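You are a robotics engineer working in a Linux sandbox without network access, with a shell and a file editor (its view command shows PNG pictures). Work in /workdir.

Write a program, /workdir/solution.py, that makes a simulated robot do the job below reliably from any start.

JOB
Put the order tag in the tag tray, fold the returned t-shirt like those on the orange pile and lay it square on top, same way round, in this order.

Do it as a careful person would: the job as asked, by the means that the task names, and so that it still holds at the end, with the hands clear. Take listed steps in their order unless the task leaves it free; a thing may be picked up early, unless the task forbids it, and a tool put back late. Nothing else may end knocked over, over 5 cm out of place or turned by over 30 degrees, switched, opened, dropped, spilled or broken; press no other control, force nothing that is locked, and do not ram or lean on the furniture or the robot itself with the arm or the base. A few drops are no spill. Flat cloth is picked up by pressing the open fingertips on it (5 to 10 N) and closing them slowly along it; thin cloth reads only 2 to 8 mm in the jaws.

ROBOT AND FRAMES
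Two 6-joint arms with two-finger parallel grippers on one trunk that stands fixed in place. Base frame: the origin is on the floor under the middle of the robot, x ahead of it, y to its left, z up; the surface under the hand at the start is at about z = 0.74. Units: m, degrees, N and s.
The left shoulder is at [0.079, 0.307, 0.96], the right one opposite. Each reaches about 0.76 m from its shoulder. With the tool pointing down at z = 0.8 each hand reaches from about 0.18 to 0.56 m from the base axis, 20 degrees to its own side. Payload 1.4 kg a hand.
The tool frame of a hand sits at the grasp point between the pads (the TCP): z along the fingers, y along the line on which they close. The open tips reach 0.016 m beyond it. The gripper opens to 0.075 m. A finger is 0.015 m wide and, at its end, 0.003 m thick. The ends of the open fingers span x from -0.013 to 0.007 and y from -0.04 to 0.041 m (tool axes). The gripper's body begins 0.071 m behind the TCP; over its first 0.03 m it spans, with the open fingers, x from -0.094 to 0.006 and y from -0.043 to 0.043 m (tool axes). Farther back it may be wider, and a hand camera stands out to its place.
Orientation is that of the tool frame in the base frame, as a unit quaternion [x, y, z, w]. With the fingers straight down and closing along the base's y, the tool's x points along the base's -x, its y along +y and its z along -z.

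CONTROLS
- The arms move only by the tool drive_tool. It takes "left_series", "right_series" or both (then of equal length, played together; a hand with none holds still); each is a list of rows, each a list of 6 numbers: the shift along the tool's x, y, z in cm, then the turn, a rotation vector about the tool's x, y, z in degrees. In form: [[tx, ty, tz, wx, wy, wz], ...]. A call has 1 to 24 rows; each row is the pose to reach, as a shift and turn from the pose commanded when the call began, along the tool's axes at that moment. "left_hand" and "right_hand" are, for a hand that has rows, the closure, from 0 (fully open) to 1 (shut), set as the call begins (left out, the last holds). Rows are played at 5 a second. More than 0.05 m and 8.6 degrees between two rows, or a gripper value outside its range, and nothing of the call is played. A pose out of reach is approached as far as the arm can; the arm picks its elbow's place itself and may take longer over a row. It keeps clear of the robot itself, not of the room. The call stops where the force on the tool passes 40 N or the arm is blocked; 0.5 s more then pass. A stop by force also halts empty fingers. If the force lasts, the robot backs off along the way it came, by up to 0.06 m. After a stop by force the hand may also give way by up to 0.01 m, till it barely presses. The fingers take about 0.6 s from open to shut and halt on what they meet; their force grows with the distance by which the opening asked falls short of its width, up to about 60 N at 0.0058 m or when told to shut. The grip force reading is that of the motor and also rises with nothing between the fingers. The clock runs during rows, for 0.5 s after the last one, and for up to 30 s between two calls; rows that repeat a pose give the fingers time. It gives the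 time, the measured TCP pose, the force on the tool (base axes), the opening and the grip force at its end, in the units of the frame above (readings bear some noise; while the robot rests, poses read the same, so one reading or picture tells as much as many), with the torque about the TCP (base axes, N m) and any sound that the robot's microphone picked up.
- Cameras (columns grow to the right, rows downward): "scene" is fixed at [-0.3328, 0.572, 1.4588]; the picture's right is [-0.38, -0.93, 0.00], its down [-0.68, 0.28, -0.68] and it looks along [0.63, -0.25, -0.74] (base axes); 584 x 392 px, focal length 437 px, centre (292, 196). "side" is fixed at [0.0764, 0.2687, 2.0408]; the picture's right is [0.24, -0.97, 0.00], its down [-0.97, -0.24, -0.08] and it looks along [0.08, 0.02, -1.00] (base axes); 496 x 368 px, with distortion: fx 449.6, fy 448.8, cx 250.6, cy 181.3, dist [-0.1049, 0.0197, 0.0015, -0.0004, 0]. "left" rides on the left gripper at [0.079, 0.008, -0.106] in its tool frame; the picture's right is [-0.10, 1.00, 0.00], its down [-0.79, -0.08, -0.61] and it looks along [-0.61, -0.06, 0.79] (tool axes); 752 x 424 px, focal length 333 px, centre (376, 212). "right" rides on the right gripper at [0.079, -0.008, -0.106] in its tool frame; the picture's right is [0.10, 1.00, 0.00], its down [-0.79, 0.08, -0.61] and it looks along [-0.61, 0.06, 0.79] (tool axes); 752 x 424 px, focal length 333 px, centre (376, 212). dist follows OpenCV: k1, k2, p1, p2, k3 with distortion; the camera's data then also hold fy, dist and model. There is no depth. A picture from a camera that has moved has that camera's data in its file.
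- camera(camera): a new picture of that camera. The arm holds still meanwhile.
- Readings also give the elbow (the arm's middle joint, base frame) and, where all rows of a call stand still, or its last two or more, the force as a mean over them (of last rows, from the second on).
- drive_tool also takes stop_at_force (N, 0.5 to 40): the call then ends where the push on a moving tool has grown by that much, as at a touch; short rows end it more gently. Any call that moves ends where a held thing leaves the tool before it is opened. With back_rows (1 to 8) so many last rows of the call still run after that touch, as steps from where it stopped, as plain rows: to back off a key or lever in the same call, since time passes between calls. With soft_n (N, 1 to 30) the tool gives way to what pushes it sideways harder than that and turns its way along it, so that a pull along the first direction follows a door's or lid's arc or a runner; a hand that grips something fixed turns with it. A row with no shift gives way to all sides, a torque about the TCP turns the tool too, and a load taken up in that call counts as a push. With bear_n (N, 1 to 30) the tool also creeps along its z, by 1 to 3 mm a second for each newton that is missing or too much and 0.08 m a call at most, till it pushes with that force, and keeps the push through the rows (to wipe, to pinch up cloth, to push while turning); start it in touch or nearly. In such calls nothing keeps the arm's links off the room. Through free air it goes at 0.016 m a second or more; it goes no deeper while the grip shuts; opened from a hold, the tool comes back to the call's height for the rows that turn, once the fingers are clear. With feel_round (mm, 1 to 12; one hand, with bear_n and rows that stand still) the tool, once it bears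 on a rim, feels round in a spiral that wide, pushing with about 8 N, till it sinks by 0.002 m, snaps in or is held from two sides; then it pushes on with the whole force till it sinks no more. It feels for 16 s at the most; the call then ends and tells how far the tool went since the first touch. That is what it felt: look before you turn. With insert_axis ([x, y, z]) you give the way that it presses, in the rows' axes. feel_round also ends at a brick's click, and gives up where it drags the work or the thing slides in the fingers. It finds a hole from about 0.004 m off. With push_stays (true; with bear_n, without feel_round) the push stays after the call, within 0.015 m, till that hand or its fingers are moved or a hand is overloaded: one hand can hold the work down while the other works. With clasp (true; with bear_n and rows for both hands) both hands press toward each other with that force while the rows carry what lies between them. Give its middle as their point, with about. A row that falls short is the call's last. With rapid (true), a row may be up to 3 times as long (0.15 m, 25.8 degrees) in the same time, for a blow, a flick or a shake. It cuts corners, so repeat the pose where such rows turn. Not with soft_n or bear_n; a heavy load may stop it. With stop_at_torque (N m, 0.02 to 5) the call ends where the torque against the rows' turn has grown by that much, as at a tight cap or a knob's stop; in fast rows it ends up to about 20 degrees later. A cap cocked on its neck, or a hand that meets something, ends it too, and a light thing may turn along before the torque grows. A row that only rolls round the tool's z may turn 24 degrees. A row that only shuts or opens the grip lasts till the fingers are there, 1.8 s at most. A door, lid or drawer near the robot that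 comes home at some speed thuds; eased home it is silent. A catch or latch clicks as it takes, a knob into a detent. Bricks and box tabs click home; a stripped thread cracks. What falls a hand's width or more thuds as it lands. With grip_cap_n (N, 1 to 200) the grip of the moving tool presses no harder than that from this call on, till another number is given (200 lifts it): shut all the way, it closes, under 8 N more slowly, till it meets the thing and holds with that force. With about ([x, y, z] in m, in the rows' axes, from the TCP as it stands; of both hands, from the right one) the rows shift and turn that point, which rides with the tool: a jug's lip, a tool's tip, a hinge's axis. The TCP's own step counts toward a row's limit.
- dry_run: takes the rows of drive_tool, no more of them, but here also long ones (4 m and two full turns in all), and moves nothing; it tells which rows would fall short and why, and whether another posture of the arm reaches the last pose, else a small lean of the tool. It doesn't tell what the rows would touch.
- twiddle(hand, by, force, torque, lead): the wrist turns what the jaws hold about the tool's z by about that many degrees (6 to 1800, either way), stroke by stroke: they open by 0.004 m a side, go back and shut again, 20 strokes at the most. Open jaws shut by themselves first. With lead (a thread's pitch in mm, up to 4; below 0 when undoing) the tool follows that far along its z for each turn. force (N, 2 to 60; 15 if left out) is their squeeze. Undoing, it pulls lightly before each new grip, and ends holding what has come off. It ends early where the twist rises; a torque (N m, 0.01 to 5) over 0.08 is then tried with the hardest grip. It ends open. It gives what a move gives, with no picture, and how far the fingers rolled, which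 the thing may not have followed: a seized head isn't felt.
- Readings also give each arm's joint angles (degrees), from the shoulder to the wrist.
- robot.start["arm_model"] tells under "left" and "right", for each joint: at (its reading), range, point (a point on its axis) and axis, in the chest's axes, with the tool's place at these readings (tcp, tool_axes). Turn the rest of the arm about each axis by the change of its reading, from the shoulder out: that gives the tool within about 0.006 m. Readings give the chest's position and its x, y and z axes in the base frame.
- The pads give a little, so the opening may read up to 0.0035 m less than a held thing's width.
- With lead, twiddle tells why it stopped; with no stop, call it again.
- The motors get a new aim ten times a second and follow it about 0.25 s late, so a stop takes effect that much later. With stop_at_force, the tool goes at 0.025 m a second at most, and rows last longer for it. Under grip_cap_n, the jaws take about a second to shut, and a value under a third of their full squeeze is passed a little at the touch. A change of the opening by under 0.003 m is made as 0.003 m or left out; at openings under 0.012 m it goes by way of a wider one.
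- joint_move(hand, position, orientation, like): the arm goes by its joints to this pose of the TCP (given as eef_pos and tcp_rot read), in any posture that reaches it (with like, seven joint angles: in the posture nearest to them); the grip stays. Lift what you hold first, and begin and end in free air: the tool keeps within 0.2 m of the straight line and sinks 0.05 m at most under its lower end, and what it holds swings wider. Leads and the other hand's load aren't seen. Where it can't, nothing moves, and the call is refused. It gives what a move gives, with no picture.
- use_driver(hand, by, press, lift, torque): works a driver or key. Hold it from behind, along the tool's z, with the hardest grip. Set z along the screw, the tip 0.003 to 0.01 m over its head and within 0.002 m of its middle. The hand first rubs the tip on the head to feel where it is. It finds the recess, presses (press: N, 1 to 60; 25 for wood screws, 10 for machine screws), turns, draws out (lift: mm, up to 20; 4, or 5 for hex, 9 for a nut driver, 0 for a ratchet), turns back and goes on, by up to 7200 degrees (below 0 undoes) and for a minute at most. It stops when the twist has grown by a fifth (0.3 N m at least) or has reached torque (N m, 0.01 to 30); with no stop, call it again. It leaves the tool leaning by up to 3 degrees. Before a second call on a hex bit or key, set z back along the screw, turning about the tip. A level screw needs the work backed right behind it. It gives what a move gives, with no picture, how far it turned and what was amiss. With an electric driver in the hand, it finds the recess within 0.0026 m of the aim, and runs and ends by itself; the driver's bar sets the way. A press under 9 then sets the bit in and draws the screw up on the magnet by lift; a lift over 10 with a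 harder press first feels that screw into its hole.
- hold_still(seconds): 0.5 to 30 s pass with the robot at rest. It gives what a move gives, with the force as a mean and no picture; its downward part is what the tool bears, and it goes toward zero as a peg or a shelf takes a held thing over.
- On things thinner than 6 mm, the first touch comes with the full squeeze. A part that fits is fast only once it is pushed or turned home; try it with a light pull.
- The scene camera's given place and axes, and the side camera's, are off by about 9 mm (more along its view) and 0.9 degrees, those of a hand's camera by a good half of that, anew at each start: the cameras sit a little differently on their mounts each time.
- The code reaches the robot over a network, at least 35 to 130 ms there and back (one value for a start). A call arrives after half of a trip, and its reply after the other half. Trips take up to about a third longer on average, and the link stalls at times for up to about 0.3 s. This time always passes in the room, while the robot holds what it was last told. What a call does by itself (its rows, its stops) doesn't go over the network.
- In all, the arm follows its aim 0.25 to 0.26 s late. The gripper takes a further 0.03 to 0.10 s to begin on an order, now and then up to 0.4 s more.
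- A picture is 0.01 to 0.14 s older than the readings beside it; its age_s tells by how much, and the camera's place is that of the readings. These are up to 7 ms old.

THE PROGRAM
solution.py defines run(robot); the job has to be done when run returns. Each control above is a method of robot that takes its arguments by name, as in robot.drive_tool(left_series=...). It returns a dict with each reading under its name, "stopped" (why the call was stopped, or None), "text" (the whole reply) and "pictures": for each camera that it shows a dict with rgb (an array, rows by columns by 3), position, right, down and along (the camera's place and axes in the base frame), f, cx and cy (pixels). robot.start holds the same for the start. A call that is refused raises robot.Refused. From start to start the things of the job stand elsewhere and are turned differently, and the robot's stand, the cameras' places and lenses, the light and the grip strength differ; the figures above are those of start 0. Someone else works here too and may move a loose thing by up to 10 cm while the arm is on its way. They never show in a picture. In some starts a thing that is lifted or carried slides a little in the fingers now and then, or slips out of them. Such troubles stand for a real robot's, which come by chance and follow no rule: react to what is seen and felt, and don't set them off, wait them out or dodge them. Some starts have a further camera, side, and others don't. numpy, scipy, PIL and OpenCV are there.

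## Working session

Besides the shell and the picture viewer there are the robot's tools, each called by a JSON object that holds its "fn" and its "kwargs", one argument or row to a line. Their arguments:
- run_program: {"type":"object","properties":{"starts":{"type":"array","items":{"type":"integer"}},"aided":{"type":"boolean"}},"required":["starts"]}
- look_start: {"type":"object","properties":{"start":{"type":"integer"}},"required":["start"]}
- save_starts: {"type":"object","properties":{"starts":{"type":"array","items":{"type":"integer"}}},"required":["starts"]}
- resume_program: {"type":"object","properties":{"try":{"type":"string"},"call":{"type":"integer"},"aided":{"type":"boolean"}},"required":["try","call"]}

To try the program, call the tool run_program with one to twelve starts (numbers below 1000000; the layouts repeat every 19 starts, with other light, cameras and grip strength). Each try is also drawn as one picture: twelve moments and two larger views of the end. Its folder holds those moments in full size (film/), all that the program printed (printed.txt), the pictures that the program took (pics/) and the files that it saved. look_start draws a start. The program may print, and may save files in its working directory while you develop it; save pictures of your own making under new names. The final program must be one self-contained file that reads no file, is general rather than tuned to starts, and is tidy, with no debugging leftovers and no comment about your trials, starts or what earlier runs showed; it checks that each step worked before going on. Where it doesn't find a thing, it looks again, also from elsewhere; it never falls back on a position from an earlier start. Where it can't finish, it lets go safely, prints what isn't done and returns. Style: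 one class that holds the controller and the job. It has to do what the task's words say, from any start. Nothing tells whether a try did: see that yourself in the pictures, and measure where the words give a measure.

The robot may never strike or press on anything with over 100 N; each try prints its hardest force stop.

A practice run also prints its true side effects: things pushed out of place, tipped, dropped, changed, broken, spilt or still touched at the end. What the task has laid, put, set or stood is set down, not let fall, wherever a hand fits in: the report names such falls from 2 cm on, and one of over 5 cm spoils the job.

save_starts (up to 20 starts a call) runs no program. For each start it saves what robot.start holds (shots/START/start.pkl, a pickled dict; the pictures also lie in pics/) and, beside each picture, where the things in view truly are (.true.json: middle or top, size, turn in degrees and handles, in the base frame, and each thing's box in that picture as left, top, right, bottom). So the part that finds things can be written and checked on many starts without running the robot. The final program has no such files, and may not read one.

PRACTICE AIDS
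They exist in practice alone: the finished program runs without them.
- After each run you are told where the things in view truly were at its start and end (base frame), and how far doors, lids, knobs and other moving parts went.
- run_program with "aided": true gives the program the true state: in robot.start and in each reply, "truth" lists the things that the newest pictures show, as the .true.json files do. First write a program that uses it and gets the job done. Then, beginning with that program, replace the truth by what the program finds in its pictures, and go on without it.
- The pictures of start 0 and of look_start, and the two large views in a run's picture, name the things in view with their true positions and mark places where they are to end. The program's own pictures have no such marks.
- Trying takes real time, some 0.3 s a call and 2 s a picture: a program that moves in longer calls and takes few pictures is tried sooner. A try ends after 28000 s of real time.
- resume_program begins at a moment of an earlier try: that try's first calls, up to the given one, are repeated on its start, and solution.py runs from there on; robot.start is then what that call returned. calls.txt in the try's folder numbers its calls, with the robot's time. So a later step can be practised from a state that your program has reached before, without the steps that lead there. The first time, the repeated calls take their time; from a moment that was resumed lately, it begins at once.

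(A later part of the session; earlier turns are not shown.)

```bash
cd /workdir && sed -n 1,290p src/d_cloth.py
```

```text
    # -------------------------------------------------------- seeing the t-shirt

    def clearance(self, points, things=('tray', 'pile')):
        """How far points are from things."""
        return np.minimum.reduce([np.ones(np.shape(points)[:-1]), *(self.outside(box, points) for box in self.obstacles(things))])

    def room(self, points, things=('tray', 'pile')):
        """How far points are from the table's edge and from things."""
        return np.minimum(-self.outside(self.table, points), self.clearance(points, things))

    def chart(self, views, height=0.005):
        """The t-shirt from above: cells that some picture shows as cloth and none as table."""
        grid = self.grid((-0.1, -0.9), (1.0, 0.8), CELL)
        seen = []
        for view in views:
            labels = view['labels'].copy()
            for thing in ('tray', 'pile'):
                corners = self.solid(thing, self.places[thing])
                corners[:, :2] += 0.12 * (corners[:, :2] - self.places[thing][:2])
                pixels = self.pixels_of(view, corners)
                if np.abs(pixels).max() < 5000:
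                    hidden = cv2.fillConvexPoly(np.zeros_like(labels), cv2.convexHull(pixels.astype(np.int32)), 1)
                    labels[(hidden > 0) & (labels != TABLE)] = OTHER
            seen.append(self.sample(view, labels, grid, height))
        seen = np.array(seen)
        votes, bare = ((seen == CLOTH) | (seen == PRINT)).sum(axis=0), seen == TABLE
        # A view that alone shows much table where the others show cloth is misplaced.
        strays = (bare & (bare.sum(axis=0) == 1) & (votes >= 3)).sum(axis=(1, 2)) * CELL ** 2
        trusted = (strays < 0.003) | (strays < strays.max())
        cloth = (votes > 0) & ~bare[trusted].any(axis=0)
        cloth = self.morph(cloth & (self.outside(self.table, grid) < 0.002), cv2.MORPH_OPEN, 3)
        outlines = self.outlines(self.morph(cloth, cv2.MORPH_CLOSE, 5))
        if not outlines or max(map(cv2.contourArea, outlines)) * CELL ** 2 < 0.003:
            return None
        outline = max(outlines, key=cv2.contourArea)
        mask = cv2.fillPoly(np.zeros(cloth.shape, np.uint8), [outline], 1) > 0
        printed = self.morph(mask, cv2.MORPH_ERODE, 3) & ((seen == PRINT).sum(axis=0) > 0.5 * (seen == CLOTH).sum(axis=0))
        return {'grid': grid, 'mask': mask, 'points': grid[mask], 'print': grid[printed], 'views': views,
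                'outline': grid[outline[:, 1], outline[:, 0]], 'middle': grid[mask].mean(axis=0),
                'area': mask.sum() * CELL ** 2, 'height': height}

    def watch(self, middle, height=0.005):
        """Look at the t-shirt, thought to lie round a place, from several sides."""
        for attempt in range(3):
            views = []
            for hand in HANDS:
                if self.radius(hand, middle) < 0.75 or attempt:
                    for swing, distance in ((-12, 0.36), (12, 0.2)) if hand == 'left' else ((12, 0.36), (-12, 0.2)):
                        views.append(self.peek(hand, self.lookout(hand, middle, swing * (1 + 2 * attempt), distance)))
                self.rest([hand])
            shirt = self.chart(views + [self.shoot(camera) for camera in self.fixed_cameras], height)
            if shirt and (attempt or np.linalg.norm(shirt['middle'] - middle) < 0.2):
                return shirt
            middle = shirt['middle'] if shirt else middle
        raise RuntimeError('the t-shirt is not to be seen')

    @staticmethod
    def tip(shirt, spot):
        """A point of the outline, with the way into the cloth and the share of cloth round it."""
        near = shirt['points'][np.linalg.norm(shirt['points'] - spot, axis=1) < 0.04]
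        inward = near.mean(axis=0) - spot
        return {'at': spot, 'inward': inward / np.linalg.norm(inward), 'cover': len(near) * CELL ** 2 / (np.pi * 0.04 ** 2)}

    def tips(self, shirt):
        """The corners of the outline, sharpest first."""
        found = []
        for tip in sorted((self.tip(shirt, spot) for spot in shirt['outline'][::2]), key=lambda tip: tip['cover']):
            if tip['cover'] < 0.4 and all(np.linalg.norm(tip['at'] - other['at']) > 0.06 for other in found):
                found.append(tip)
        return found

    def edge_near(self, shirt, spot):
        """The point of the cloth's edge that is nearest to a spot, and the way into the cloth there."""
        outline = shirt['outline']
        index = np.linalg.norm(outline - spot, axis=1).argmin()
        piece = outline[np.arange(index - 6, index + 7) % len(outline)]
        middle = piece.mean(axis=0)
        along, inward = np.linalg.svd(piece - middle)[2]
        near = shirt['points'][np.linalg.norm(shirt['points'] - middle, axis=1) < 0.02]
        return middle + along * (along @ (outline[index] - middle)), inward * np.sign(inward @ (near.mean(axis=0) - middle))

    @staticmethod
    def beyond(polygon, points):
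        """How far points lie outside a polygon; negative within it."""
        edges = np.roll(polygon, -1, axis=0) - polygon
        spans = np.asarray(points)[..., None, :] - polygon
        shares = np.clip((spans * edges).sum(axis=-1) / (edges ** 2).sum(axis=-1), 0, 1)
        distances = np.linalg.norm(spans - shares[..., None] * edges, axis=-1).min(axis=-1)
        angles = np.degrees(np.arctan2(spans[..., 1], spans[..., 0]))
        winding = ShirtFolder.wrap(np.roll(angles, -1, axis=-1) - angles).sum(axis=-1)
        return np.where(np.abs(winding) > 180, -distances, distances)

    def fit(self, shirt, polygon, place):
        """The place (x, y, turn), near a given one, at which a pattern's outline best agrees with the cloth's."""
        outline = self.thinned(shirt['outline'], 250)
        terms = [(np.arange(3), lambda place: 1000 * self.beyond(polygon, self.to_local(place, outline)), 0.05)]
        return self.adjust(place, np.array([0.02, 0.02, 5]), terms, np.geomspace(15, 5, 6))

    @staticmethod
    def sun_on(shirt):
        """Where the print is, if most of it shows; else None."""
        return np.median(shirt['print'], axis=0) if len(shirt['print']) * CELL ** 2 > 0.002 else None

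    def recognise(self, shirt):
        """The place of the hem's middle and the way to the collar, for cloth that lies more or less open."""
        step, centre = 4 * CELL, np.array([0.21, 0.0])
        window = self.grid((-0.4, -0.4), (0.405, 0.405), step) + centre
        body = self.beyond(BODY, window) / step
        whole = np.minimum(self.beyond(SHIRT, window) / step, body)
        # Cloth counts for a place within the pattern and against it outside, most of all near the hem's edges.
        worth = np.select([whole > 0, body > 0, window[..., 0] > 0.25], [np.maximum(0.5 - 0.8 * whole, -2), 0.6, 0.7], 1.0)
        worth = (worth - 2 * body * np.exp(-body ** 2 / 4) * (window[..., 0] < 0.18)).astype(np.float32)
        cloth = cv2.resize(shirt['mask'].astype(np.float32), None, fx=0.25, fy=0.25, interpolation=cv2.INTER_AREA)
        spots, sun = shirt['grid'][0, 0] + step * (self.grid((0, 0), cloth.shape, 1) + 0.375), self.sun_on(shirt)
        best = (-np.inf, None)
        for turn in range(0, 360, 6):
            turned = cv2.warpAffine(worth, cv2.getRotationMatrix2D((40, 40), turn, 1), worth.shape,
                                    borderMode=cv2.BORDER_REPLICATE)
            score = cv2.filter2D(cloth, -1, turned, borderType=cv2.BORDER_CONSTANT)
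            if sun is not None:
                misses = np.linalg.norm(spots + self.to_base((0, 0, turn), SHIRT_SUN - centre) - sun, axis=-1)
                score = score + 150 / (1 + (misses / 0.03) ** 2)
            if score.max() > best[0]:
                best = score.max(), np.r_[self.to_base((*spots.reshape(-1, 2)[score.argmax()], turn), -centre), turn]
        return best[1]

    def corners(self, shirt, place):
        """The tips that stand for the hem's ends and the sleeves, in turn round the cloth, each with a cost for doubt."""
        local, found = self.to_local(place, shirt['outline']), []
        for side, part in ((-1, 'hem'), (-1, 'sleeve'), (1, 'sleeve'), (1, 'hem')):
            corner, outward, slack = ((0.0, 0.155), (-1.0, 1.0), 0.025) if part == 'hem' else ((0.31, 0.21), (0.3, 1.0), 0.045)
            index = (local * [1, side] @ outward).argmax()
            doubt = max(0.0, np.linalg.norm(local[index] * [1, side] - corner) / slack - 1)
            found.append({**self.tip(shirt, shirt['outline'][index]), 'part': part, 'doubt': 0.6 * doubt})
        return found

    def realign(self, hand, shirt, spot):
        """How far from its charted place a hand's camera, close by, sees the cloth's edge round a spot."""
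        view = self.shoot(hand)
        table = self.morph(self.morph(view['labels'] == TABLE, cv2.MORPH_OPEN, 3), cv2.MORPH_DILATE, 11)
        edge = np.vstack(self.outlines(self.morph(view['labels'] == CLOTH, cv2.MORPH_OPEN, 5)) + [np.zeros((0, 2), int)])
        points = self.on_plane(view, self.rays_of(view, edge[table[edge[:, 1], edge[:, 0]]]), shirt['height'])
        points = self.thinned(points[np.linalg.norm(points - spot, axis=1) < 0.1], 80)
        if len(points) < 20:
            return np.zeros(2)
        outline = shirt['outline'][::3]
        terms = [(np.arange(2), lambda shift: 1000 * self.beyond(outline, points - shift), 2 / len(points))]
        return self.adjust(np.zeros(2), np.full(2, 0.004), terms, np.geomspace(25, 5, 6))

    # ------------------------------------------------------------ handling cloth

    def reach_margin(self, hand, points):
        """Roughly how far within a hand's reach points at the table's height lie."""
        radius = self.radius(hand, points)
        return np.minimum.reduce([PINCH_REACH - radius, radius - 0.18,
                                  self.outside(MOUNTING_PLATE, points) - 0.075 - 0.35 * np.maximum(radius - 0.45, 0)])

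    def pinch_margin(self, hand, points):
        return np.minimum.reduce([self.reach_margin(hand, points), -self.outside(self.table, points) - 0.01,
                                  self.clearance(points) - 0.045])

    def pinch_choices(self, hand, spot, heading):
        """All poses with level fingertips at a spot, best first, each with a cost for leaning and for its heading."""
        if self.room(spot, ['pile']) < 0.008 or self.clearance(spot, ['tray']) < 0.04:
            return []
        azimuth, choices = self.azimuth(hand, spot), []
        for swing, tilt in itertools.product(range(-105, 106, 15), range(-28, 45, 8)):
            axes = self.attitude(azimuth + swing, tilt)
            pose = self.point(spot, 0) - FINGER_TIP * axes[:, 2], axes
            if all(self.reaches(hand, pose[0] + rise * UP, axes) for rise in (-0.004, 0.04)):
                choices.append((abs(self.wrap(azimuth + swing - heading, 180)) + abs(tilt) + 0.1 * abs(swing), pose))
        return sorted(choices, key=lambda choice: choice[0])

    def best_ways(self, choices):
        """Of each hand's ways, given with their costs, the cheapest that leave the arms room; or None."""
        if not all(choices.values()):
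            return None
        if len(choices) == 1:
            return {hand: min(choice, key=lambda option: option[0])[1] for hand, choice in choices.items()}
        left, right = (np.array([[self.balls(hand, pose) for pose in way] for _, way in choices[hand]]) for hand in HANDS)
        gaps = np.array([(np.linalg.norm(balls[:, :, None, :3] - right[:, :, None, :, :3], axis=-1)
                          - balls[:, :, None, 3] - right[:, :, None, :, 3]).min(axis=(1, 2, 3)) for balls in left])
        costs = np.add.outer(*([cost for cost, _ in choices[hand]] for hand in HANDS))
        best = np.unravel_index((costs - 4000 * np.minimum(gaps, 0.04) + 1e4 * (gaps < ARMS_GAP)).argmin(), gaps.shape)
        return {hand: choices[hand][index][1] for hand, index in zip(HANDS, best)} if gaps[best] >= ARMS_GAP else None

    def holding_at(self, hand, tip, axes):
        """The pose with the fingertips at a point that differs least from these axes, or None."""
        for twist in (0, -12, 12, -24, 24, -36, 36, -50, 50):
            pose = tip - FINGER_TIP * axes[:, 2], self.turn(2, twist) @ axes
            for _ in range(2):
                pose = pose and self.lean(hand, tip - FINGER_TIP * pose[1][:, 2], pose[1])
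            if pose:
                return pose
        return None

    def plan_hold(self, tips, turns, heading):
        """Ways that pinch at each hand's first point and lead the tips through the others, turned as asked; or None."""
        choices = {}
        for hand, points in tips.items():
            choices[hand] = []
            for cost, first in self.pinch_choices(hand, points[0][:2], heading)[:40]:
                way, strain = [first], []
                for tip, turn in zip(points[1:], turns[1:]):
                    way.append(self.holding_at(hand, tip, turn @ first[1]))
                    if way[-1] is None or self.angle_between(way[-1][1], way[-2][1]) > 75:
                        break
                    strain.append(self.angle_between(way[-1][1], turn @ first[1]))
                else:
                    choices[hand].append((cost + np.mean(strain) + strain[-1], way))
        return self.best_ways(choices)

    def shifted(self, hand, pose, shift):
        """A pose moved by a level shift, and leaned if it then has to."""
        return self.lean(hand, pose[0] + np.r_[shift, 0], pose[1]) or pose

    def hover(self, poses, opening):
        """Take empty hands to poses near each other, one after the other; whether they got there."""
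        if len(poses) == 1:
            self.travel(*next(iter(poses.items())), 0.1, opening)
            return True
        second, height = max(itertools.product(HANDS, (0.06, 0.1, 0.16)), key=lambda option: self.gap_on_way(
            option[0], self.way_over(option[0], poses[option[0]], option[1]), poses[self.other(option[0])]))
        self.travel(self.other(second), poses[self.other(second)], 0.1, opening)
        return self.move({second: self.way_over(second, poses[second], height)}, 0.4, opening)

    def close_on_cloth(self, aims, force):
        """Come down on the cloth, bear on it and shut the fingers."""
        self.move({hand: [(position + 0.014 * UP, axes)] for hand, (position, axes) in aims.items()}, 0.12)
        self.move({hand: [self.correct(hand, (position + 0.005 * UP, axes))] for hand, (position, axes) in aims.items()}, 0.1)
        self.holding.update(dict.fromkeys(aims, True))
        light = list(aims)
        for _ in range(4):
            self.move({hand: [self.aimed(hand)] * 3 for hand in light}, bear_n=force)
            light = [hand for hand in light if self.reading[hand + '_wrist_force'][2] < 4]
            if not light:
                break
        self.set_jaws(aims, 0.0, bear_n=force, grip_cap_n=60)

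    def pinch(self, poses, shirt, opening=0.04, tries=3):
        """Pinch the cloth at a pose for each hand; the corrections of the aims, or None if one got none."""
        if not self.hover({hand: self.lean(hand, position + 0.05 * UP, axes) for hand, (position, axes) in poses.items()}, opening):
            return None
        shifts = {hand: self.realign(hand, shirt, position[:2]) for hand, (position, _) in poses.items()}
        if max(map(np.linalg.norm, shifts.values())) > 0.035:
            return None
        for attempt in range(tries):
            aims = {}
            for hand, (position, axes) in poses.items():
                inward = shirt['middle'] - position[:2]
                # Leaning fingers slide forward as they bear down, so they start a little short.
                aims[hand] = self.shifted(hand, (position, axes), shifts[hand] - 0.018 * axes[:2, 2]
                                          + 0.005 * attempt * inward / np.linalg.norm(inward))
            self.close_on_cloth(aims, 6 + attempt)
            poses = {hand: pose for hand, pose in poses.items() if not self.has_cloth(hand)}
            if not poses:
                return shifts
            self.move({hand: [(aims[hand][0] + 0.025 * UP, aims[hand][1])] for hand in poses}, 0.12)
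            self.set_jaws(poses, opening + 0.008 * (attempt + 1))
        return None

    def has_cloth(self, hand):
        return self.grip_width(hand) > 0.0008

    def let_go(self, hands, stroke=None, opening=0.025):
        """Open the fingers, stroke the pinched end flat if asked to, and draw them up till they shut on nothing."""
        self.set_jaws(hands, opening)
        if stroke:
            self.move(stroke, 0.1)
        self.holding.update(dict.fromkeys(hands, False))
        low = {hand: self.aimed(hand) for hand in hands}
        for attempt in range(1, 4):
            self.raise_hands(low, 0.07)
            self.set_jaws(low, 0.0)
            low = {hand: pose for hand, pose in low.items() if self.has_cloth(hand)}
            if not low:
                return
            self.move({hand: [pose] for hand, pose in low.items()}, 0.1)
            self.set_jaws(low, 0.05)
            self.move({hand: [self.lean(hand, position - 0.03 * attempt * axes[:, 2], axes) or (position, axes)]
                       for hand, (position, axes) in low.items()}, 0.1)
        self.raise_hands(low, 0.07)

    def set_down(self):
        """Lower whatever the hands hold, hanging cloth on a free part of the table, and let go."""
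        full = [hand for hand in HANDS if self.holding[hand] and self.has_cloth(hand)]
        hands = [hand for hand in full if self.aimed(hand)[0][2] > TABLE_Z + 0.16]
        for _ in range(3):
            if hands and self.arms_gap({hand: self.aimed(hand) for hand in HANDS}) < 0.04:
```

```bash
cd /workdir && sed -n 290,541p src/d_cloth.py
```

```text
            if hands and self.arms_gap({hand: self.aimed(hand) for hand in HANDS}) < 0.04:
                self.step_apart()
        if len(hands) == 2:
            width = np.clip(self.hands_apart(), 0.22, 0.3)
            self.lay_out(width, self.plan_lay(width, 0.2, 0.12), 0.2)
        elif hands:
            hand = hands[0]
            self.let_go([self.other(hand)])
            self.rest([self.other(hand)])
            self.trail(hand, [])
        else:
            for hand in full:
                position, axes = self.aimed(hand)
                self.move({hand: [(self.point(position, min(position[2] - TABLE_Z, 0.025)), axes)]}, 0.1, stop_at_force=10)
        if any(self.holding.values()):
            self.let_go([hand for hand in HANDS if self.holding[hand]], opening=0.06)

    def pair(self, middle, facing, width, height):
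        """Poses of both hands side by side, on a line across the direction that they face."""
        poses = {}
        for hand, side in zip(HANDS, (0.5, -0.5)):
            spot = np.asarray(middle) + side * width * self.direction(facing + 90)
            roll = np.clip(0.7 * self.wrap(facing - self.azimuth(hand, spot)), -50, 50)
            poses[hand] = self.stance(hand, self.point(spot, height), roll)
        return poses

    def move_pair(self, steps, **options):
        poses = [pose for pose in (self.pair(*step) for step in steps) if all(pose.values())]
        return bool(poses) and self.move({hand: [pose[hand] for pose in poses] for hand in HANDS}, **options)

    # ----------------------------------------------------------------- spreading

    def hands_apart(self):
        return np.linalg.norm(self.actual('left')[0] - self.actual('right')[0])

    def hanging_place(self):
        """Where the hands hold the cloth up: ahead of the robot, well over the table."""
        spots = np.c_[np.full(41, 0.44), np.linspace(-0.2, 0.2, 41)]
        return spots[(np.minimum(self.room(spots), 0.16) - 0.1 * np.abs(spots[:, 1])).argmax()]

    def plan_lift(self, poses, centre):
        """Waypoints that raise two pinches and turn them square to the robot without the arms' meeting; or None."""
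        left, right = (poses[hand][0][:2] for hand in HANDS)
        middle, facing = (left + right) / 2, self.wrap(self.bearing(left - right) - 90)
        width, high, best = max(0.22, np.linalg.norm(left - right) - 0.02), self.hanging_place(), (ARMS_GAP, None)
        for turns, heights in (((0.8, 0.45), (0.22, 0.38)), ((0.6, 0.25), (0.14, 0.3)), ((0.55, 0.1), (0.07, 0.15))):
            steps = [self.pair((middle + centre) / 2, turns[0] * facing, width, heights[0]),
                     self.pair((centre + high) / 2, turns[1] * facing, width, heights[1]),
                     self.pair(high, 0.0, width, HANG_HEIGHT)]
            ways = {hand: [(position, axes), self.lean(hand, position + 0.04 * UP, axes),
                           *(step[hand] for step in steps if all(step.values()))] for hand, (position, axes) in poses.items()}
            gap = all(steps[-1].values()) and min(self.least_gap(ways), 0.04)
            if gap > best[0]:
                best = gap, {hand: way[1:] for hand, way in ways.items()}
        return best[1]

    def lift_and_stretch(self, ways):
        """Raise both pinches, part them till the cloth is taut and shake it; the taut width, or None if it slipped."""
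        high, width = self.hanging_place(), np.linalg.norm(ways['left'][-1][0] - ways['right'][-1][0])
        if not self.move(ways):
            return None
        while width - self.hands_apart() < 0.015:
            width += 0.035
            if width > 0.6 or not self.move_pair([(high, 0.0, width, HANG_HEIGHT)]):
                return None
        width = self.hands_apart() - 0.012
        shaken = self.move_pair([(high, 0.0, width, HANG_HEIGHT - dip) for dip in (0, 0.09, 0, 0.09, 0, 0)], speed=0.6)
        return width if shaken and all(map(self.has_cloth, HANDS)) else None

    def best_lay(self, facings, rate):
        """The best rating of a lay and its end (x, y, facing); rate gets a function from the lay's frame to the base's."""
        ends = self.grid((0.1, -0.5), (0.72, 0.5), 0.01).reshape(-1, 2)
        scores = np.array([rate(lambda ahead, across: ends + self.to_base((0, 0, facing), (ahead, across)), facing)
                           - 1e-4 * abs(facing) for facing in facings])
        facing, end = np.unravel_index(scores.argmax(), scores.shape)
        return scores.max(), np.array([*ends[end], facings[facing]])

    def plan_lay(self, width, depth, margin=0.02, hem=None):
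        """Where the hands end that lay cloth ahead of them, or behind them, so that its far tips can be pinched next;
        or the hem's ends, if the hem hangs from a hand."""
        def rate(at, facing):
            room = np.minimum.reduce([self.room(at(ahead, across)) for ahead in np.linspace(0, depth, 5)
                                      for across in np.linspace(-1, 1, 7) * (0.02 + (width + ahead / depth * (0.33 - width)) / 2)])
            ends = {hand: at(0, side * width / 2) for hand, side in SIDES.items()}
            inside = np.minimum(*(-self.outside(self.table, end) - margin for end in ends.values()))
            reach = np.minimum.reduce([part for hand, side in SIDES.items() for part in (
                self.reach_margin(hand, ends[hand]) + 0.02 * (depth < 0),
                HIGH_REACH - self.radius(hand, at(depth, side * width / 2)))])
            if hem is None:
                wanted = [(hand, depth - 0.02, side * 0.135) for hand, side in SIDES.items()]
            else:
                across = SIDES[hem] * (width / 2 - 0.01)
                wanted = [(hem, max(depth - 0.04, 0), across), (self.other(hem), min(depth + 0.04, 0), across)]
            onward = np.minimum(*(self.pinch_margin(hand, at(ahead, across)) for hand, ahead, across in wanted))
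            return (np.minimum(room, 0.03) + np.minimum(inside, 0.0) + 4 * np.minimum(reach, 0.0)
                    + 0.5 * np.minimum(onward, 0.04) + 2 * np.minimum(onward, 0.0) + 5e-4 * SIDES.get(hem, 0) * facing)
        return self.best_lay(np.arange(-30.0, 31.0, 5.0), rate)[1]

    def plan_final_lay(self, things=('tray', 'pile')):
        """A rating of the best lay for folding, by the hem and with the collar towards the robot, and its end."""
        def rate(at, _):
            def least(measure, alongs, acrosses):
                return np.minimum.reduce([measure(at(-along, across)) for along in alongs for across in acrosses])

            def inside(points):
                return -self.outside(self.table, points)

            def within(reach, along, across):
                return np.minimum(*(reach - self.radius(hand, at(-along, side * across)) for hand, side in SIDES.items()))

            def clear(points):
                return self.clearance(points, things)
            body = least(clear, np.linspace(-0.02, 0.38, 6), np.linspace(-0.157, 0.157, 5)) - 0.045
            sleeves = (0.23, 0.31), (-0.22, 0.22)
            lying = np.minimum(least(inside, (0, 0.38), (-0.09, 0.09)) - 0.015, least(inside, (0.32,), (0,)) - 0.07)
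            near = least(lambda points: self.outside(MOUNTING_PLATE, points) - 0.05, (0.41,), (-0.075, 0.075))
            # The hands have to reach the hem's ends, the end of the half fold, and the pile before the fold.
            far = np.minimum(within(PINCH_REACH, 0.005, 0.146), within(0.667, -0.015, 0.06))
            needs = np.minimum(far + 0.025, 0) + np.minimum(within(0.545, 0.445, 0.08), 0) + np.minimum(near, 0)
            return (2 * needs + np.minimum(body, 0) + np.minimum(lying, 0) + 0.15 * np.minimum(far, 0.03)
                    + 0.3 * np.minimum(least(clear, *sleeves) - 0.02, 0) + 0.15 * np.minimum(least(inside, *sleeves) - 0.02, 0)
                    + 0.1 * np.minimum(np.minimum(near, lying), 0.04))
        return self.best_lay(np.arange(-45.0, 46.0, 5.0), rate)

    @staticmethod
    def descent(run, length):
        """Distances from the end and heights by which a hand lays down cloth that hangs from it."""
        return [(run, length + 0.02), *np.linspace((run - 0.012, min(run, length) - 0.01), (0.025, 0.028), 6), (0.0, 0.02)]

    def lay_out(self, width, end, depth):
        """Lay the hanging cloth so that it ends ahead of the hands by a depth, or behind them if that is negative."""
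        way, length = np.sign(depth) * self.direction(end[2]), abs(depth)
        run = max([run for run in np.arange(0.1, length + 0.02, 0.01)
                   if all(pose for height in (length + 0.02, HANG_HEIGHT - 0.04)
                          for pose in self.pair(end[:2] + (run + 0.01) * way, end[2], width, height).values())], default=0.1)
        if not self.move_pair([(end[:2] + run * way, end[2], width, HANG_HEIGHT - 0.04)], speed=0.15):
            return False
        self.call('hold_still', seconds=1.0)
        if not self.move_pair([(end[:2] + along * way, end[2], width, height) for along, height in self.descent(run, length)],
                              speed=0.18):
            return False
        self.let_go(HANDS, {hand: [self.shifted(hand, self.aimed(hand), -0.025 * way)] for hand in HANDS})
        return True

    def holds(self, shirt, place, tried):
        """Ways to hold the t-shirt by two tips, most promising first: the tips, the kind of hold and how to lay it."""
        options = [(5 - 3 * min(np.linalg.norm(left['at'] - right['at']), 0.3) + left['cover'] + right['cover'],
                    (left, right), 'any') for left, right in itertools.permutations(self.tips(shirt), 2)]
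        corners = self.corners(shirt, place) if shirt['area'] > HEAP_AREA else []
        face_up = self.sun_on(shirt) is not None
        for index, step in itertools.product(range(len(corners)), (1, -1)):
            left, right = corners[index], corners[(index + step) % 4]
            # Taken clockwise, the side that lies on top hangs towards the robot.
            kind = left['part'], right['part'], (step == -1) != face_up
            lays = max(LAYS_LEFT.get(kind, 2.6), 1.6 * face_up)
            again = 2 * (tried[-1:] == [(kind, face_up)]) + 0.15 * tried.count((kind, face_up))
            options.append((lays + again + left['doubt'] + right['doubt'], (left, right), kind))
        ranked = []
        for cost, (left, right), kind in options:
            across = self.wrap(self.bearing(left['at'] - right['at']) - 90)
            if abs(across) < 115 and np.linalg.norm(left['at'] - right['at']) > 0.16:
                ranked.append((cost + 0.3 * (across / 90) ** 2 + 0.15 * self.chance.random(), (left, right), across, kind))
        return [option[1:] for option in sorted(ranked, key=lambda option: option[0])]

    def plan_grasp(self, shirt, place, tried):
        """The best hold that the hands can take: its kind, the poses for pinching and the way up; or None."""
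        insets = (0.022, 0.034, 0.046) if self.sun_on(shirt) is None else (0.022, 0.034, 0.046, 0.06, 0.075)
        for tips, across, kind in self.holds(shirt, place, tried):
            choices = {}
            for hand, tip in zip(HANDS, tips):
                spots = (tip['at'] + inset * tip['inward'] for inset in insets)
                choices[hand] = next(filter(None, (self.pinch_choices(hand, spot, 0.5 * across) for spot in spots)), [])
            ways = self.best_ways({hand: [(cost, [pose]) for cost, pose in choice] for hand, choice in choices.items()})
            poses = ways and {hand: way[0] for hand, way in ways.items()}
            lift = poses and self.plan_lift(poses, shirt['middle'])
            if lift:
                return kind, poses, lift
        return None

    def trail(self, hand, way):
        """Lead the hand that holds the cloth along a way, then lay the cloth in a line where both can take its ends."""
        middles = self.grid((0.15, -0.5), (0.65, 0.5), 0.02).reshape(-1, 2)
        best = (-np.inf, None)
        for angle in np.arange(20.0, 161.0, 10.0):
            half = 0.2 * self.direction(angle)
            room = np.minimum.reduce([self.room(middles + share * half) for share in np.linspace(-1, 1, 9)]) - 0.08
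            reach = np.minimum(self.pinch_margin('left', middles + half), self.pinch_margin('right', middles - half))
            score = np.minimum(room, 0.05) + 2 * np.minimum(reach, 0.08) - 1e-4 * abs(angle - 90) - 0.05 * np.abs(middles[:, 1])
            if score.max() > best[0]:
                best = score.max(), (middles[score.argmax()] - half, middles[score.argmax()] + half)
        start, end = best[1] if hand == 'left' else best[1][::-1]
        way = [*way, (start, 0.52), *((end + share * (start - end), 0.025 + 0.45 * share ** 0.9) for share in np.linspace(1, 0, 7))]
        self.move({hand: [pose for pose in (self.stance(hand, self.point(*step)) for step in way) if pose]})
        self.let_go([hand])

    def fetch(self, shirt):
        """Lift the t-shirt with one hand, by a tip if one can be had, and lay it before both."""
        tips = [tip['at'] + 0.022 * tip['inward'] for tip in self.tips(shirt)]
        for spot in [*self.chance.permutation(tips), *self.chance.permutation(shirt['points'])[:100]]:
            hand = self.nearer_hand(spot)
            choices = self.pinch_margin(hand, spot) > 0 and self.pinch_choices(hand, spot, self.azimuth(hand, spot))
            if choices:
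                if self.pinch({hand: choices[0][1]}, shirt):
                    self.trail(hand, [(spot, 0.07), ((spot + shirt['middle']) / 2, 0.25), (shirt['middle'], 0.45)])
                return
        raise RuntimeError('the t-shirt is out of reach')

    def lies_flat(self, shirt, place, tolerance):
        """Whether the t-shirt lies face down with its collar towards the robot and its body spread out."""
        local = self.to_local(place, shirt['outline'])
        body = (local[:, 0] < 0.2) | (np.abs(local[:, 1]) < 0.1)
        pattern = self.grid((0, -0.24), (0.44, 0.24), 0.01)
        on_table = np.mean(self.outside(self.table, self.to_base(place, pattern[self.beyond(SHIRT, pattern) < 0])) < 0)
        return (np.percentile(np.abs(self.beyond(SHIRT, local[body])), 90) < tolerance
                and shirt['area'] > (0.15 - 1.6 * tolerance) * on_table
                and abs(self.wrap(place[2])) > 120 and len(shirt['print']) * CELL ** 2 < 0.0008)

    def shake_out(self, shirt, place, tried):
        """Lift the t-shirt and lay it again, more open than it was; whether that was the lay for folding."""
        grasp = self.plan_grasp(shirt, place, tried)
        if grasp is None:
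            self.fetch(shirt)
            return False
        kind, poses, lift = grasp
        tried.append((kind, self.sun_on(shirt) is not None))
        width = self.pinch(poses, shirt) and self.lift_and_stretch(lift)
        if not width:
            return False
        if kind == ('hem', 'hem', True) and width < 0.335:
            return self.lay_out(width, self.plan_final_lay()[1], -0.42)
        if kind != 'any' and kind[0] != kind[1] and 0.3 < width < 0.42:
            # Held by a side, it is laid face up, so that the hem's ends then come into the proper hands.
            depth = 0.34 if kind[2] else -0.34
            self.lay_out(width, self.plan_lay(width, depth, hem=HANDS[kind.index('hem')]), depth)
        else:
            depth, margin = (0.33, 0.02) if shirt['area'] > HEAP_AREA else (0.25, 0.1)
            width = min(width, LAY_WIDTH)
            self.lay_out(width, self.plan_lay(width, depth, margin), depth)
        return False

    def spread(self, shirt):
        """Lay the t-shirt flat, face down, with its collar towards the robot; its chart and its place."""
        tried, place = [], self.recognise(shirt)
        for tolerance in np.linspace(0.009, 0.022, MOST_LAYS):
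            final = self.shake_out(shirt, place, tried)
            if any(self.holding.values()):
                self.set_down()
            shirt = self.watch(self.hanging_place())
            place = self.recognise(shirt)
            if final and self.lies_flat(shirt, self.fit(shirt, SHIRT, place), tolerance):
                return shirt, self.fit(shirt, SHIRT, place)
        raise RuntimeError('the t-shirt is not spread out')
```

```bash
cd /workdir && cat src/e_fold.py src/g_job.py src/i_run.py src/c_tag.py
```

```text
    # ------------------------------------------------------------------- folding

    def plan_fold(self, spots, goals, onward, rest, arch):
        """Waypoints that turn the cloth over, in an arch from spots to goals, and end with a stroke onward; or None."""
        shares, lifts = np.array([0, 0.04, 0.2, 0.4, 0.6, 0.8, 1]), arch * np.array([0, 0.22, 0.66, 1, 1, 0.6, 0])
        for angle in (45, 20, 0):
            tips = {}
            for hand, spot in spots.items():
                run, low = goals[hand] - spot, rest + angle / 6000
                tips[hand] = [self.point(spot + share * run, lift * np.linalg.norm(run) + share * low)
                              for share, lift in zip(shares, lifts)]
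                tips[hand].append(self.point(goals[hand] + 0.03 * self.direction(onward), low))
            turns = [self.turn(2, onward) @ self.turn(1, share * angle) @ self.turn(2, -onward) for share in (*shares, 1)]
            ways = self.plan_hold(tips, turns, onward + 90)
            if ways:
                return ways
        return None

    def fold_over(self, ways, shirt, opening):
        """Pinch the cloth, turn it over, and stroke its end flat on letting go; whether it stayed in the fingers."""
        shifts = self.pinch({hand: way[0] for hand, way in ways.items()}, shirt, opening, 1)
        if shifts:
            ways = {hand: [(position + np.r_[shifts[hand], 0], axes) for position, axes in way]
                    for hand, way in ways.items()}
        held = shifts and self.move({hand: way[1:-1] for hand, way in ways.items()}, 0.15)
        self.let_go(ways, held and {hand: way[-1:] for hand, way in ways.items()}, 0.02)
        return bool(held)

    def mirrored(self, shirt, place, side, along, crease, inset):
        """The spot to pinch by a side's edge, at a distance from the hem, and where it goes to fold on a crease."""
        local = self.to_local(place, shirt['outline'])
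        near = local[np.abs(local[:, 0] - along) < 0.006]
        edge, inward = self.edge_near(shirt, self.to_base(place, near[(side * near[:, 1]).argmax()]))
        along, across = self.to_local(place, edge) * [1, side]
        inset += np.clip(0.012 - self.room(edge, ()), 0, 0.014)
        return edge + inset * inward, self.to_base(place, (along, side * (2 * crease - across + inset + 0.003)))

    def flaps(self, shirt, place, side, inset):
        """The hem's end and the sleeve, as far as they stick out on a side: for each, the moves that would fold it in."""
        along, across = (self.to_local(place, shirt['points']) * [1, side]).T
        hem, found = np.percentile(along, 0.5), []
        if across[along < hem + 0.06].max() > FOLD_AT + 0.028:
            found.append([self.mirrored(shirt, place, side, hem + up, FOLD_AT + 0.001, inset) for up in (0.025, 0.045, 0.07)])
        along, across = along[along > hem + 0.06], across[along > hem + 0.06]
        if across.max() > FOLD_AT + 0.028:
            widest = along[across > across.max() - 0.03].mean()
            # The sleeve's long flap pulls its crease inward.
            found.append([self.mirrored(shirt, place, side, max(widest - down, hem + 0.03), FOLD_AT + 0.011, inset)
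                          for down in (0, 0.02, 0.04)])
        return found

    def fold_flaps(self, shirt, flaps, onward, together):
        """Fold in a side's flaps, both at once if that is asked for and the hands reach them; False if they reach none."""
        choices = [dict(zip(hands, (flaps[0][hem], flaps[1][sleeve])))
                   for hem, sleeve in ((0, 0), (1, 0), (0, 1), (1, 1), (2, 0), (1, 2)) for hands in (HANDS, HANDS[::-1])
                   if together and len(flaps) == 2]
        choices = [choice for choice in choices if all(self.radius(hand, move[0]) < 0.66 for hand, move in choice.items())]
        choices += [{hand: move} for flap in flaps for move in flap
                    for hand in sorted(HANDS, key=lambda hand: self.radius(hand, move[0]))]
        for choice in choices:
            ways = self.plan_fold(*({hand: move[part] for hand, move in choice.items()} for part in (0, 1)),
                                  onward, 0.014, 0.42)
            if ways:
                self.fold_over(ways, shirt, 0.028)
                return True
        return False

    def fold_sides(self, shirt, place):
        """Fold in both sides till only a strip is left; its chart."""
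        for side in (1, -1):
            for attempt in itertools.count():
                flaps = self.flaps(shirt, place, side, 0.012 + 0.002 * min(attempt, 3))
                if not flaps:
                    break
                if attempt == 6 or not self.fold_flaps(shirt, flaps, place[2] - 90 * side, attempt < 3):
                    raise RuntimeError('a side of the t-shirt is not folded in')
                shirt = self.watch(shirt['middle'])
            place = self.fit(shirt, ONE_SIDE_IN, place)
        return shirt

    def corner_spots(self, shirt, place, inset, margin):
        """For each hand, a spot near its corner at the folded t-shirt's near end, to which a place's x axis points."""
        local, spots = self.to_local(place, shirt['points']), {}
        for hand, side in zip(HANDS, (-1, 1)):
            tail = local[local[:, 0] > np.percentile(local[:, 0], 99) - 0.06]
            across = side * (np.percentile(side * tail[:, 1], 97) - margin)
            along = local[np.abs(local[:, 1] - across) < 0.005, 0].max() - inset
            spots[hand] = self.to_base(place, (along, across))
        return spots

    def fold_half(self, shirt, place, least_inset):
        """Bring the shoulders over to the hem with both hands."""
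        for inset in least_inset + np.array([0, 0.012, 0.024, 0.036]):
            spots = self.corner_spots(shirt, place, inset, 0.017)
            goals = {hand: self.to_base(place, self.to_local(place, spot) * [-1, 1.04] + [2 * HALF_FOLD_AT, 0])
                     for hand, spot in spots.items()}
            ways = self.plan_fold(spots, goals, place[2] + 180, 0.025, 0.3)
            if ways:
                self.fold_over(ways, shirt, 0.03)
                return
        raise RuntimeError('the shoulders of the t-shirt are out of reach')

    def fit_box(self, shirt, place, size):
        """The rectangle (x, y, turn, length, width) that agrees best with the folded t-shirt's outline."""
        outline = self.thinned(shirt['outline'], 250)
        terms = [(np.arange(5), lambda box: 1000 * self.outside(box, outline), 0.05)]
        return self.adjust([*shirt['middle'], place[2], *size[:2]], np.array([0.02, 0.02, 8, 0.03, 0.03]), terms,
                           np.geomspace(40, 6, 10))

    def is_neat(self, shirt, packet):
        """Whether the folded t-shirt is a rectangle of the pile's size, with its print in the middle on top."""
        sun = self.sun_on(shirt)
        return (np.abs(packet[3:5] - PACKET[:2]).max() < 0.02 + self.leniency
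                and np.percentile(self.outside(packet, shirt['outline']), 99) < 0.013 + self.leniency
                and sun is not None and abs(self.to_local(packet, sun)[1]) < 0.022 + self.leniency)

    def fold(self, shirt, place):
        """Fold the spread t-shirt; its chart, and its rectangle with the collar towards x."""
        shirt = self.fold_sides(shirt, place)
        for inset in (0.018, 0.02, 0.023, 0.026, 0.03):
            place = self.fit(shirt, STRIP, place)
            if np.percentile(np.abs(self.beyond(STRIP, self.to_local(place, shirt['outline']))), 80) > 0.02 + self.leniency:
                break
            self.fold_half(shirt, place, inset)
            shirt = self.watch(self.to_base(place, (0.08, 0)), 0.012)
            packet = self.fit_box(shirt, (0, 0, self.wrap(place[2] + 180)), PACKET)
            if self.is_neat(shirt, packet):
                return shirt, packet
        raise RuntimeError('the t-shirt is not folded neatly')

    # --------------------------------------------------------------- making room

    def plan_tray_slide(self, goal):
        """A hand and its poses astride one wall of the tray, where that is and at a goal; or None."""
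        options = []
        for hand, side, along, tilt in itertools.product(HANDS, range(0, 360, 90), (90, -90), range(-24, 33, 8)):
            wall = self.direction(side) * (np.array(SIZES['tray'][:2]) / 2 - 0.002)
            poses = [(self.point(self.to_base(place, wall), 0.034), self.attitude(place[2] + side + along, tilt))
                     for place in (self.places['tray'], goal)]
            if all(self.reaches(hand, position + rise * UP, axes) for position, axes in poses for rise in (0, 0.04)):
                options.append((abs(tilt) + 2000 * max(0, 0.035 - self.clearance(poses[0][0], ['tag']))
                                + 0.1 * abs(self.joints_for(hand, *poses[0])[5]), hand, poses))
        return min(options, key=lambda option: option[0])[1:] if options else None

    def slide_tray(self, goal):
        """Take the tray by a wall and slide it to a place; whether it is now there."""
        for _ in range(6):
            self.locate(self.look_for('tray'), 'tag')
            tray = self.places['tray']
            turn = self.wrap(goal[2] - tray[2], 90)
            if np.linalg.norm(goal[:2] - tray[:2]) < 0.018 and abs(turn) < 10:
                return True
            plan = self.plan_tray_slide(np.r_[goal[:2], tray[2] + turn])
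            if plan is None:
                break
            hand, (first, last) = plan
            self.travel(hand, (first[0] + 0.04 * UP, first[1]), 0.1, 0.04)
            if self.locate([self.shoot(hand)], 'tray') and np.linalg.norm(self.places['tray'][:2] - tray[:2]) > 0.015:
                continue
            self.holding[hand] = True
            if self.move({hand: [self.correct(hand, first)]}, 0.08):
                self.set_jaws([hand], 0.0, grip_cap_n=25)
                self.move({hand: [self.correct(hand, last)]}, 0.08)
                self.places['tray'] = tray + np.r_[(self.actual(hand)[0] - first[0])[:2], turn]
            self.let_go([hand], opening=0.03)
        return False

    def parking_place(self, thing, end):
        """The place within a hand's reach where a thing is most out of the way of a lay with this end."""
        place, home, size = self.places[thing], self.homes.get(thing, self.places[thing]), self.sizes[thing][0] / 2
        spots = np.vstack([place[:2], self.grid((-0.1, -0.9), (0.8, 0.9), 0.02).reshape(-1, 2)])
        lay = (*self.to_base(end, (-0.17, 0)), end[2], 0.53, 0.5)
        radius = np.minimum.reduce([self.radius(hand, spots) for hand in (HANDS if thing == 'pile' else [self.nearer_hand(place)])])
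        fits = np.minimum.reduce([self.room(spots, ()) - size - 0.012, 0.55 - radius, radius - 0.25,
                                  self.clearance(spots, {'tray', 'pile'} - {thing}) - size - 0.1,
                                  self.outside(MOUNTING_PLATE, spots) - size - 0.05]) > 0
        score = np.minimum(self.outside(lay, spots) - size, 0.1) - 0.15 * np.linalg.norm(spots - home[:2], axis=1)
        score[1:] -= 0.02 + ~fits[1:]
        return np.r_[spots[score.argmax()], place[2]]

    def make_room(self):
        """Move the tray, and the pile if need be, away from where both hands work best."""
        self.look_for('tray')
        self.look_for('pile')
        (beside, end), (without, free_end) = self.plan_final_lay(['pile']), self.plan_final_lay([])
        crowded = without > beside + 0.02
        goal = self.parking_place('tray', free_end if crowded else end)
        if (goal != self.places['tray']).any():
            self.homes.setdefault('tray', self.places['tray'])
            self.slide_tray(goal)
        if crowded:
            self.track_pile()
            self.homes.setdefault('pile', self.places['pile'])
            heap = self.watch(self.hanging_place())
            self.slide_pile(self.parking_place('pile', free_end), [(*heap['middle'], 0.0, *2 * heap['points'].std(axis=0))])

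    # ------------------------------------------------------------------- the job

    def pile_up(self, shirt, packet):
        """Slide the pile before the folded t-shirt and draw that up on it."""
        self.track_pile()
        self.homes.setdefault('pile', self.places['pile'])
        for _ in range(3):
            before = self.place_in(packet, (-packet[3] / 2 - PILE_FOOT[0] / 2 - 0.035, 0, 0))
            if not self.slide_pile(before, [packet]):
                raise RuntimeError('the pile does not come within reach of both hands')
            self.track_pile(HANDS)
            if self.carry_to_pile(shirt, packet):
                if self.inspect_pile():
                    return
                break
            shirt = self.watch(packet[:2], 0.012)
            packet = self.fit_box(shirt, packet, PACKET)
            if not self.is_neat(shirt, packet):
                break
        raise RuntimeError('the t-shirt does not lie square on the pile')

    def fold_and_pile(self):
        """Spread, fold and pile the t-shirt, from wherever it lies."""
        self.leniency = next(self.leniencies)
        if self.sizes['pile'] == LOADED_PILE:
            self.take_off_pile()
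        self.make_room()
        self.pile_up(*self.fold(*self.spread(self.watch(self.hanging_place()))))

    def put_pile_back(self):
        if 'pile' in self.homes:
            self.track_pile()
            if not self.slide_pile(self.homes['pile']):
                raise RuntimeError('the pile is not back in its place')

    def put_tray_back(self):
        if 'tray' in self.homes and not self.slide_tray(self.homes['tray']):
            raise RuntimeError('the tray is not back in its place')
        if 'tray' in self.homes and self.outside(self.box_of('tray'), self.places['tag']) > 0:
            self.put_tag_in_tray()

    def persist(self, step, tries):
        """Do a step; where it fails, let go, draw back and begin it anew. Whether it was done."""
        trouble = None
        for attempt in range(tries + 1):
            try:
                if trouble:
                    self.command = {hand: self.read_pose(hand) for hand in HANDS}
                    self.set_down()
                    self.rest()
                if attempt < tries:
                    step()
                    return True
            except (RuntimeError, self.robot.Refused) as error:
                trouble = error
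        print(f'Not done: {step.__name__.replace("_", " ")} ({trouble}).')
        return False

    def work(self):
        """Do the job's steps in their order, put back what was moved aside, and draw the hands clear."""
        steps = [self.survey, self.put_tag_in_tray, self.fold_and_pile]
        while steps and self.persist(steps[0], MOST_TRIES):
            steps.pop(0)
        for step in steps[1:]:
            print(f'Not begun: {step.__name__.replace("_", " ")}.')
        for step in (self.put_pile_back, self.put_tray_back, self.rest):
            self.persist(step, 2)


def run(robot):
    ShirtFolder(robot).work()

    def nearer_hand(self, place):
        return min(HANDS, key=lambda hand: self.radius(hand, place[:2]))

    def look_for(self, thing):
        """Find a thing afresh, where it was last seen or else all round; the pictures that show it."""
        if thing in self.places:
            place = self.places[thing]
            hand = self.nearer_hand(place)
            views = [self.peek(hand, self.lookout(hand, place, swing, 0.14, 0.26, -2 * swing)) for swing in (-10, 10)]
            if self.locate(views, thing):
                return views
        views = []
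        for hand, side in zip(HANDS, (1, -1)):
            views += [self.peek(hand, self.raised(hand, side * azimuth, radius, 0.3))
                      for azimuth, radius in ((-50, 0.2), (-20, 0.33), (10, 0.2), (40, 0.33), (80, 0.2))]
            self.rest([hand])
        views += [self.shoot(camera) for camera in self.fixed_cameras]
        if not self.locate(views, thing):
            raise RuntimeError(f'the {thing} is not to be seen')
        return views

    # ------------------------------------------------------------------- the tag

    def grip_width(self, hand):
        return self.reading[hand + '_grip_width']

    def correct(self, hand, pose):
        """A pose shifted to make up for how far the hand now trails its command."""
        miss = self.aimed(hand)[0] - self.actual(hand)[0]
        return pose[0] + np.clip(miss, -0.008, 0.008), pose[1]

    def tag_grasp(self, hands):
        """The hand and pose that take the tag most squarely, across its width if possible."""
        tag, options = self.places['tag'], []
        for hand, quarter in itertools.product(hands, range(4)):
            heading = tag[2] + 90 * quarter
            pose = self.level_stance(hand, self.point(tag, 0.02), [heading])
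            if pose is None:
                continue
            fingers = tag[:2] + np.outer([-0.042, 0.042], self.direction(heading + 90))
            cramped = max(0, 0.012 - min(self.outside(box, fingers).min() for box in self.obstacles()))
            cost = (self.angle_between(pose[1], self.attitude(heading)) + 40 * (quarter % 2) + 5000 * cramped
                    + 0.1 * abs(self.wrap(heading - self.azimuth(hand, tag)))
                    + 500 * max(0, self.radius(hand, self.places['tray'][:2]) - 0.55))
            options.append((cost, hand, pose))
        if not options:
            raise RuntimeError('the tag is out of reach')
        return min(options, key=lambda option: option[0])[1:]

    def pick_tag(self):
        """The hand that now holds the tag, or None."""
        hand = self.tag_grasp(HANDS)[0]
        for _ in range(4):
            before = self.places['tag']
            position, axes = self.tag_grasp([hand])[1]
            self.travel(hand, self.lean(hand, position + 0.06 * UP, axes), 0.1, FULL_OPENING, 0.235)
            if not self.locate([self.shoot(hand)], 'tag'):
                return None
            after = self.places['tag']
            if np.linalg.norm(after[:2] - before[:2]) < 0.012 and abs(self.wrap(after[2] - before[2], 180)) < 8:
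                break
        position = self.point(self.places['tag'], 0.02)
        self.move({hand: [(position + 0.035 * UP, axes)]}, 0.1)
        if self.move({hand: [self.correct(hand, (position, axes))]}, 0.08):
            self.set_jaws([hand], 0.0, grip_cap_n=25)
        self.holding[hand] = 0.03 < self.grip_width(hand) < 0.068
        if self.holding[hand]:
            return hand
        self.set_jaws([hand], FULL_OPENING)
        return None

    def tray_stance(self, hand, grasp):
        """A pose that sets the tag down in the tray, leaning as nearly as possible as in the grasp."""
        tray, options = self.places['tray'], []
        inward = -self.direction(self.azimuth(hand, tray))
        for shift, turn in itertools.product((0.0, 0.018), range(-90, 91, 15)):
            axes = self.turn(2, self.azimuth(hand, tray) + turn - self.bearing(grasp[:, 1]) + 90) @ grasp
            pose = self.lean(hand, self.point(tray[:2] + shift * inward, 0.026), axes)
            if pose is not None:
                lean = self.angle_between(axes, pose[1])
                options.append((lean + 100 * shift + 0.02 * abs(turn),
                                (pose[0] + 0.02 * np.sin(np.radians(lean)) * UP, pose[1])))
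        if not options:
            raise RuntimeError('the tray is out of reach')
        return min(options, key=lambda option: option[0])[1]

    def carry_tag(self, hand):
        grasp, width = self.aimed(hand)[1], self.grip_width(hand)
        for _ in range(4):
            before = self.places['tray']
            position, axes = self.tray_stance(hand, grasp)
            above = self.lean(hand, self.point(position, 0.075), axes)
            if not self.move({hand: self.way_over(hand, above, 0.075)}, 0.15) or self.grip_width(hand) < 0.02:
                break
            if not self.locate([self.shoot(camera) for camera in (hand, *self.fixed_cameras)], 'tray'):
                self.places['tray'] = before
            if np.linalg.norm(self.places['tray'][:2] - before[:2]) < 0.015:
                self.move({hand: [self.correct(hand, (position, axes))]}, 0.08)
                break
        self.holding[hand] = False
        self.set_jaws([hand], min(FULL_OPENING, width + 0.014))
        position, axes = self.aimed(hand)
        self.move({hand: [self.lean(hand, self.point(position, 0.1), axes)]}, 0.15)

    def put_tag_in_tray(self):
        for _ in range(6):
            self.look_for('tray')
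            self.look_for('tag')
            if self.outside(self.box_of('tray'), self.places['tag']) < -0.02:
                return
            hand = self.pick_tag()
            if hand:
                self.carry_tag(hand)
                self.places['tag'] = self.places['tray']
        raise RuntimeError('the tag is not in the tray')
```

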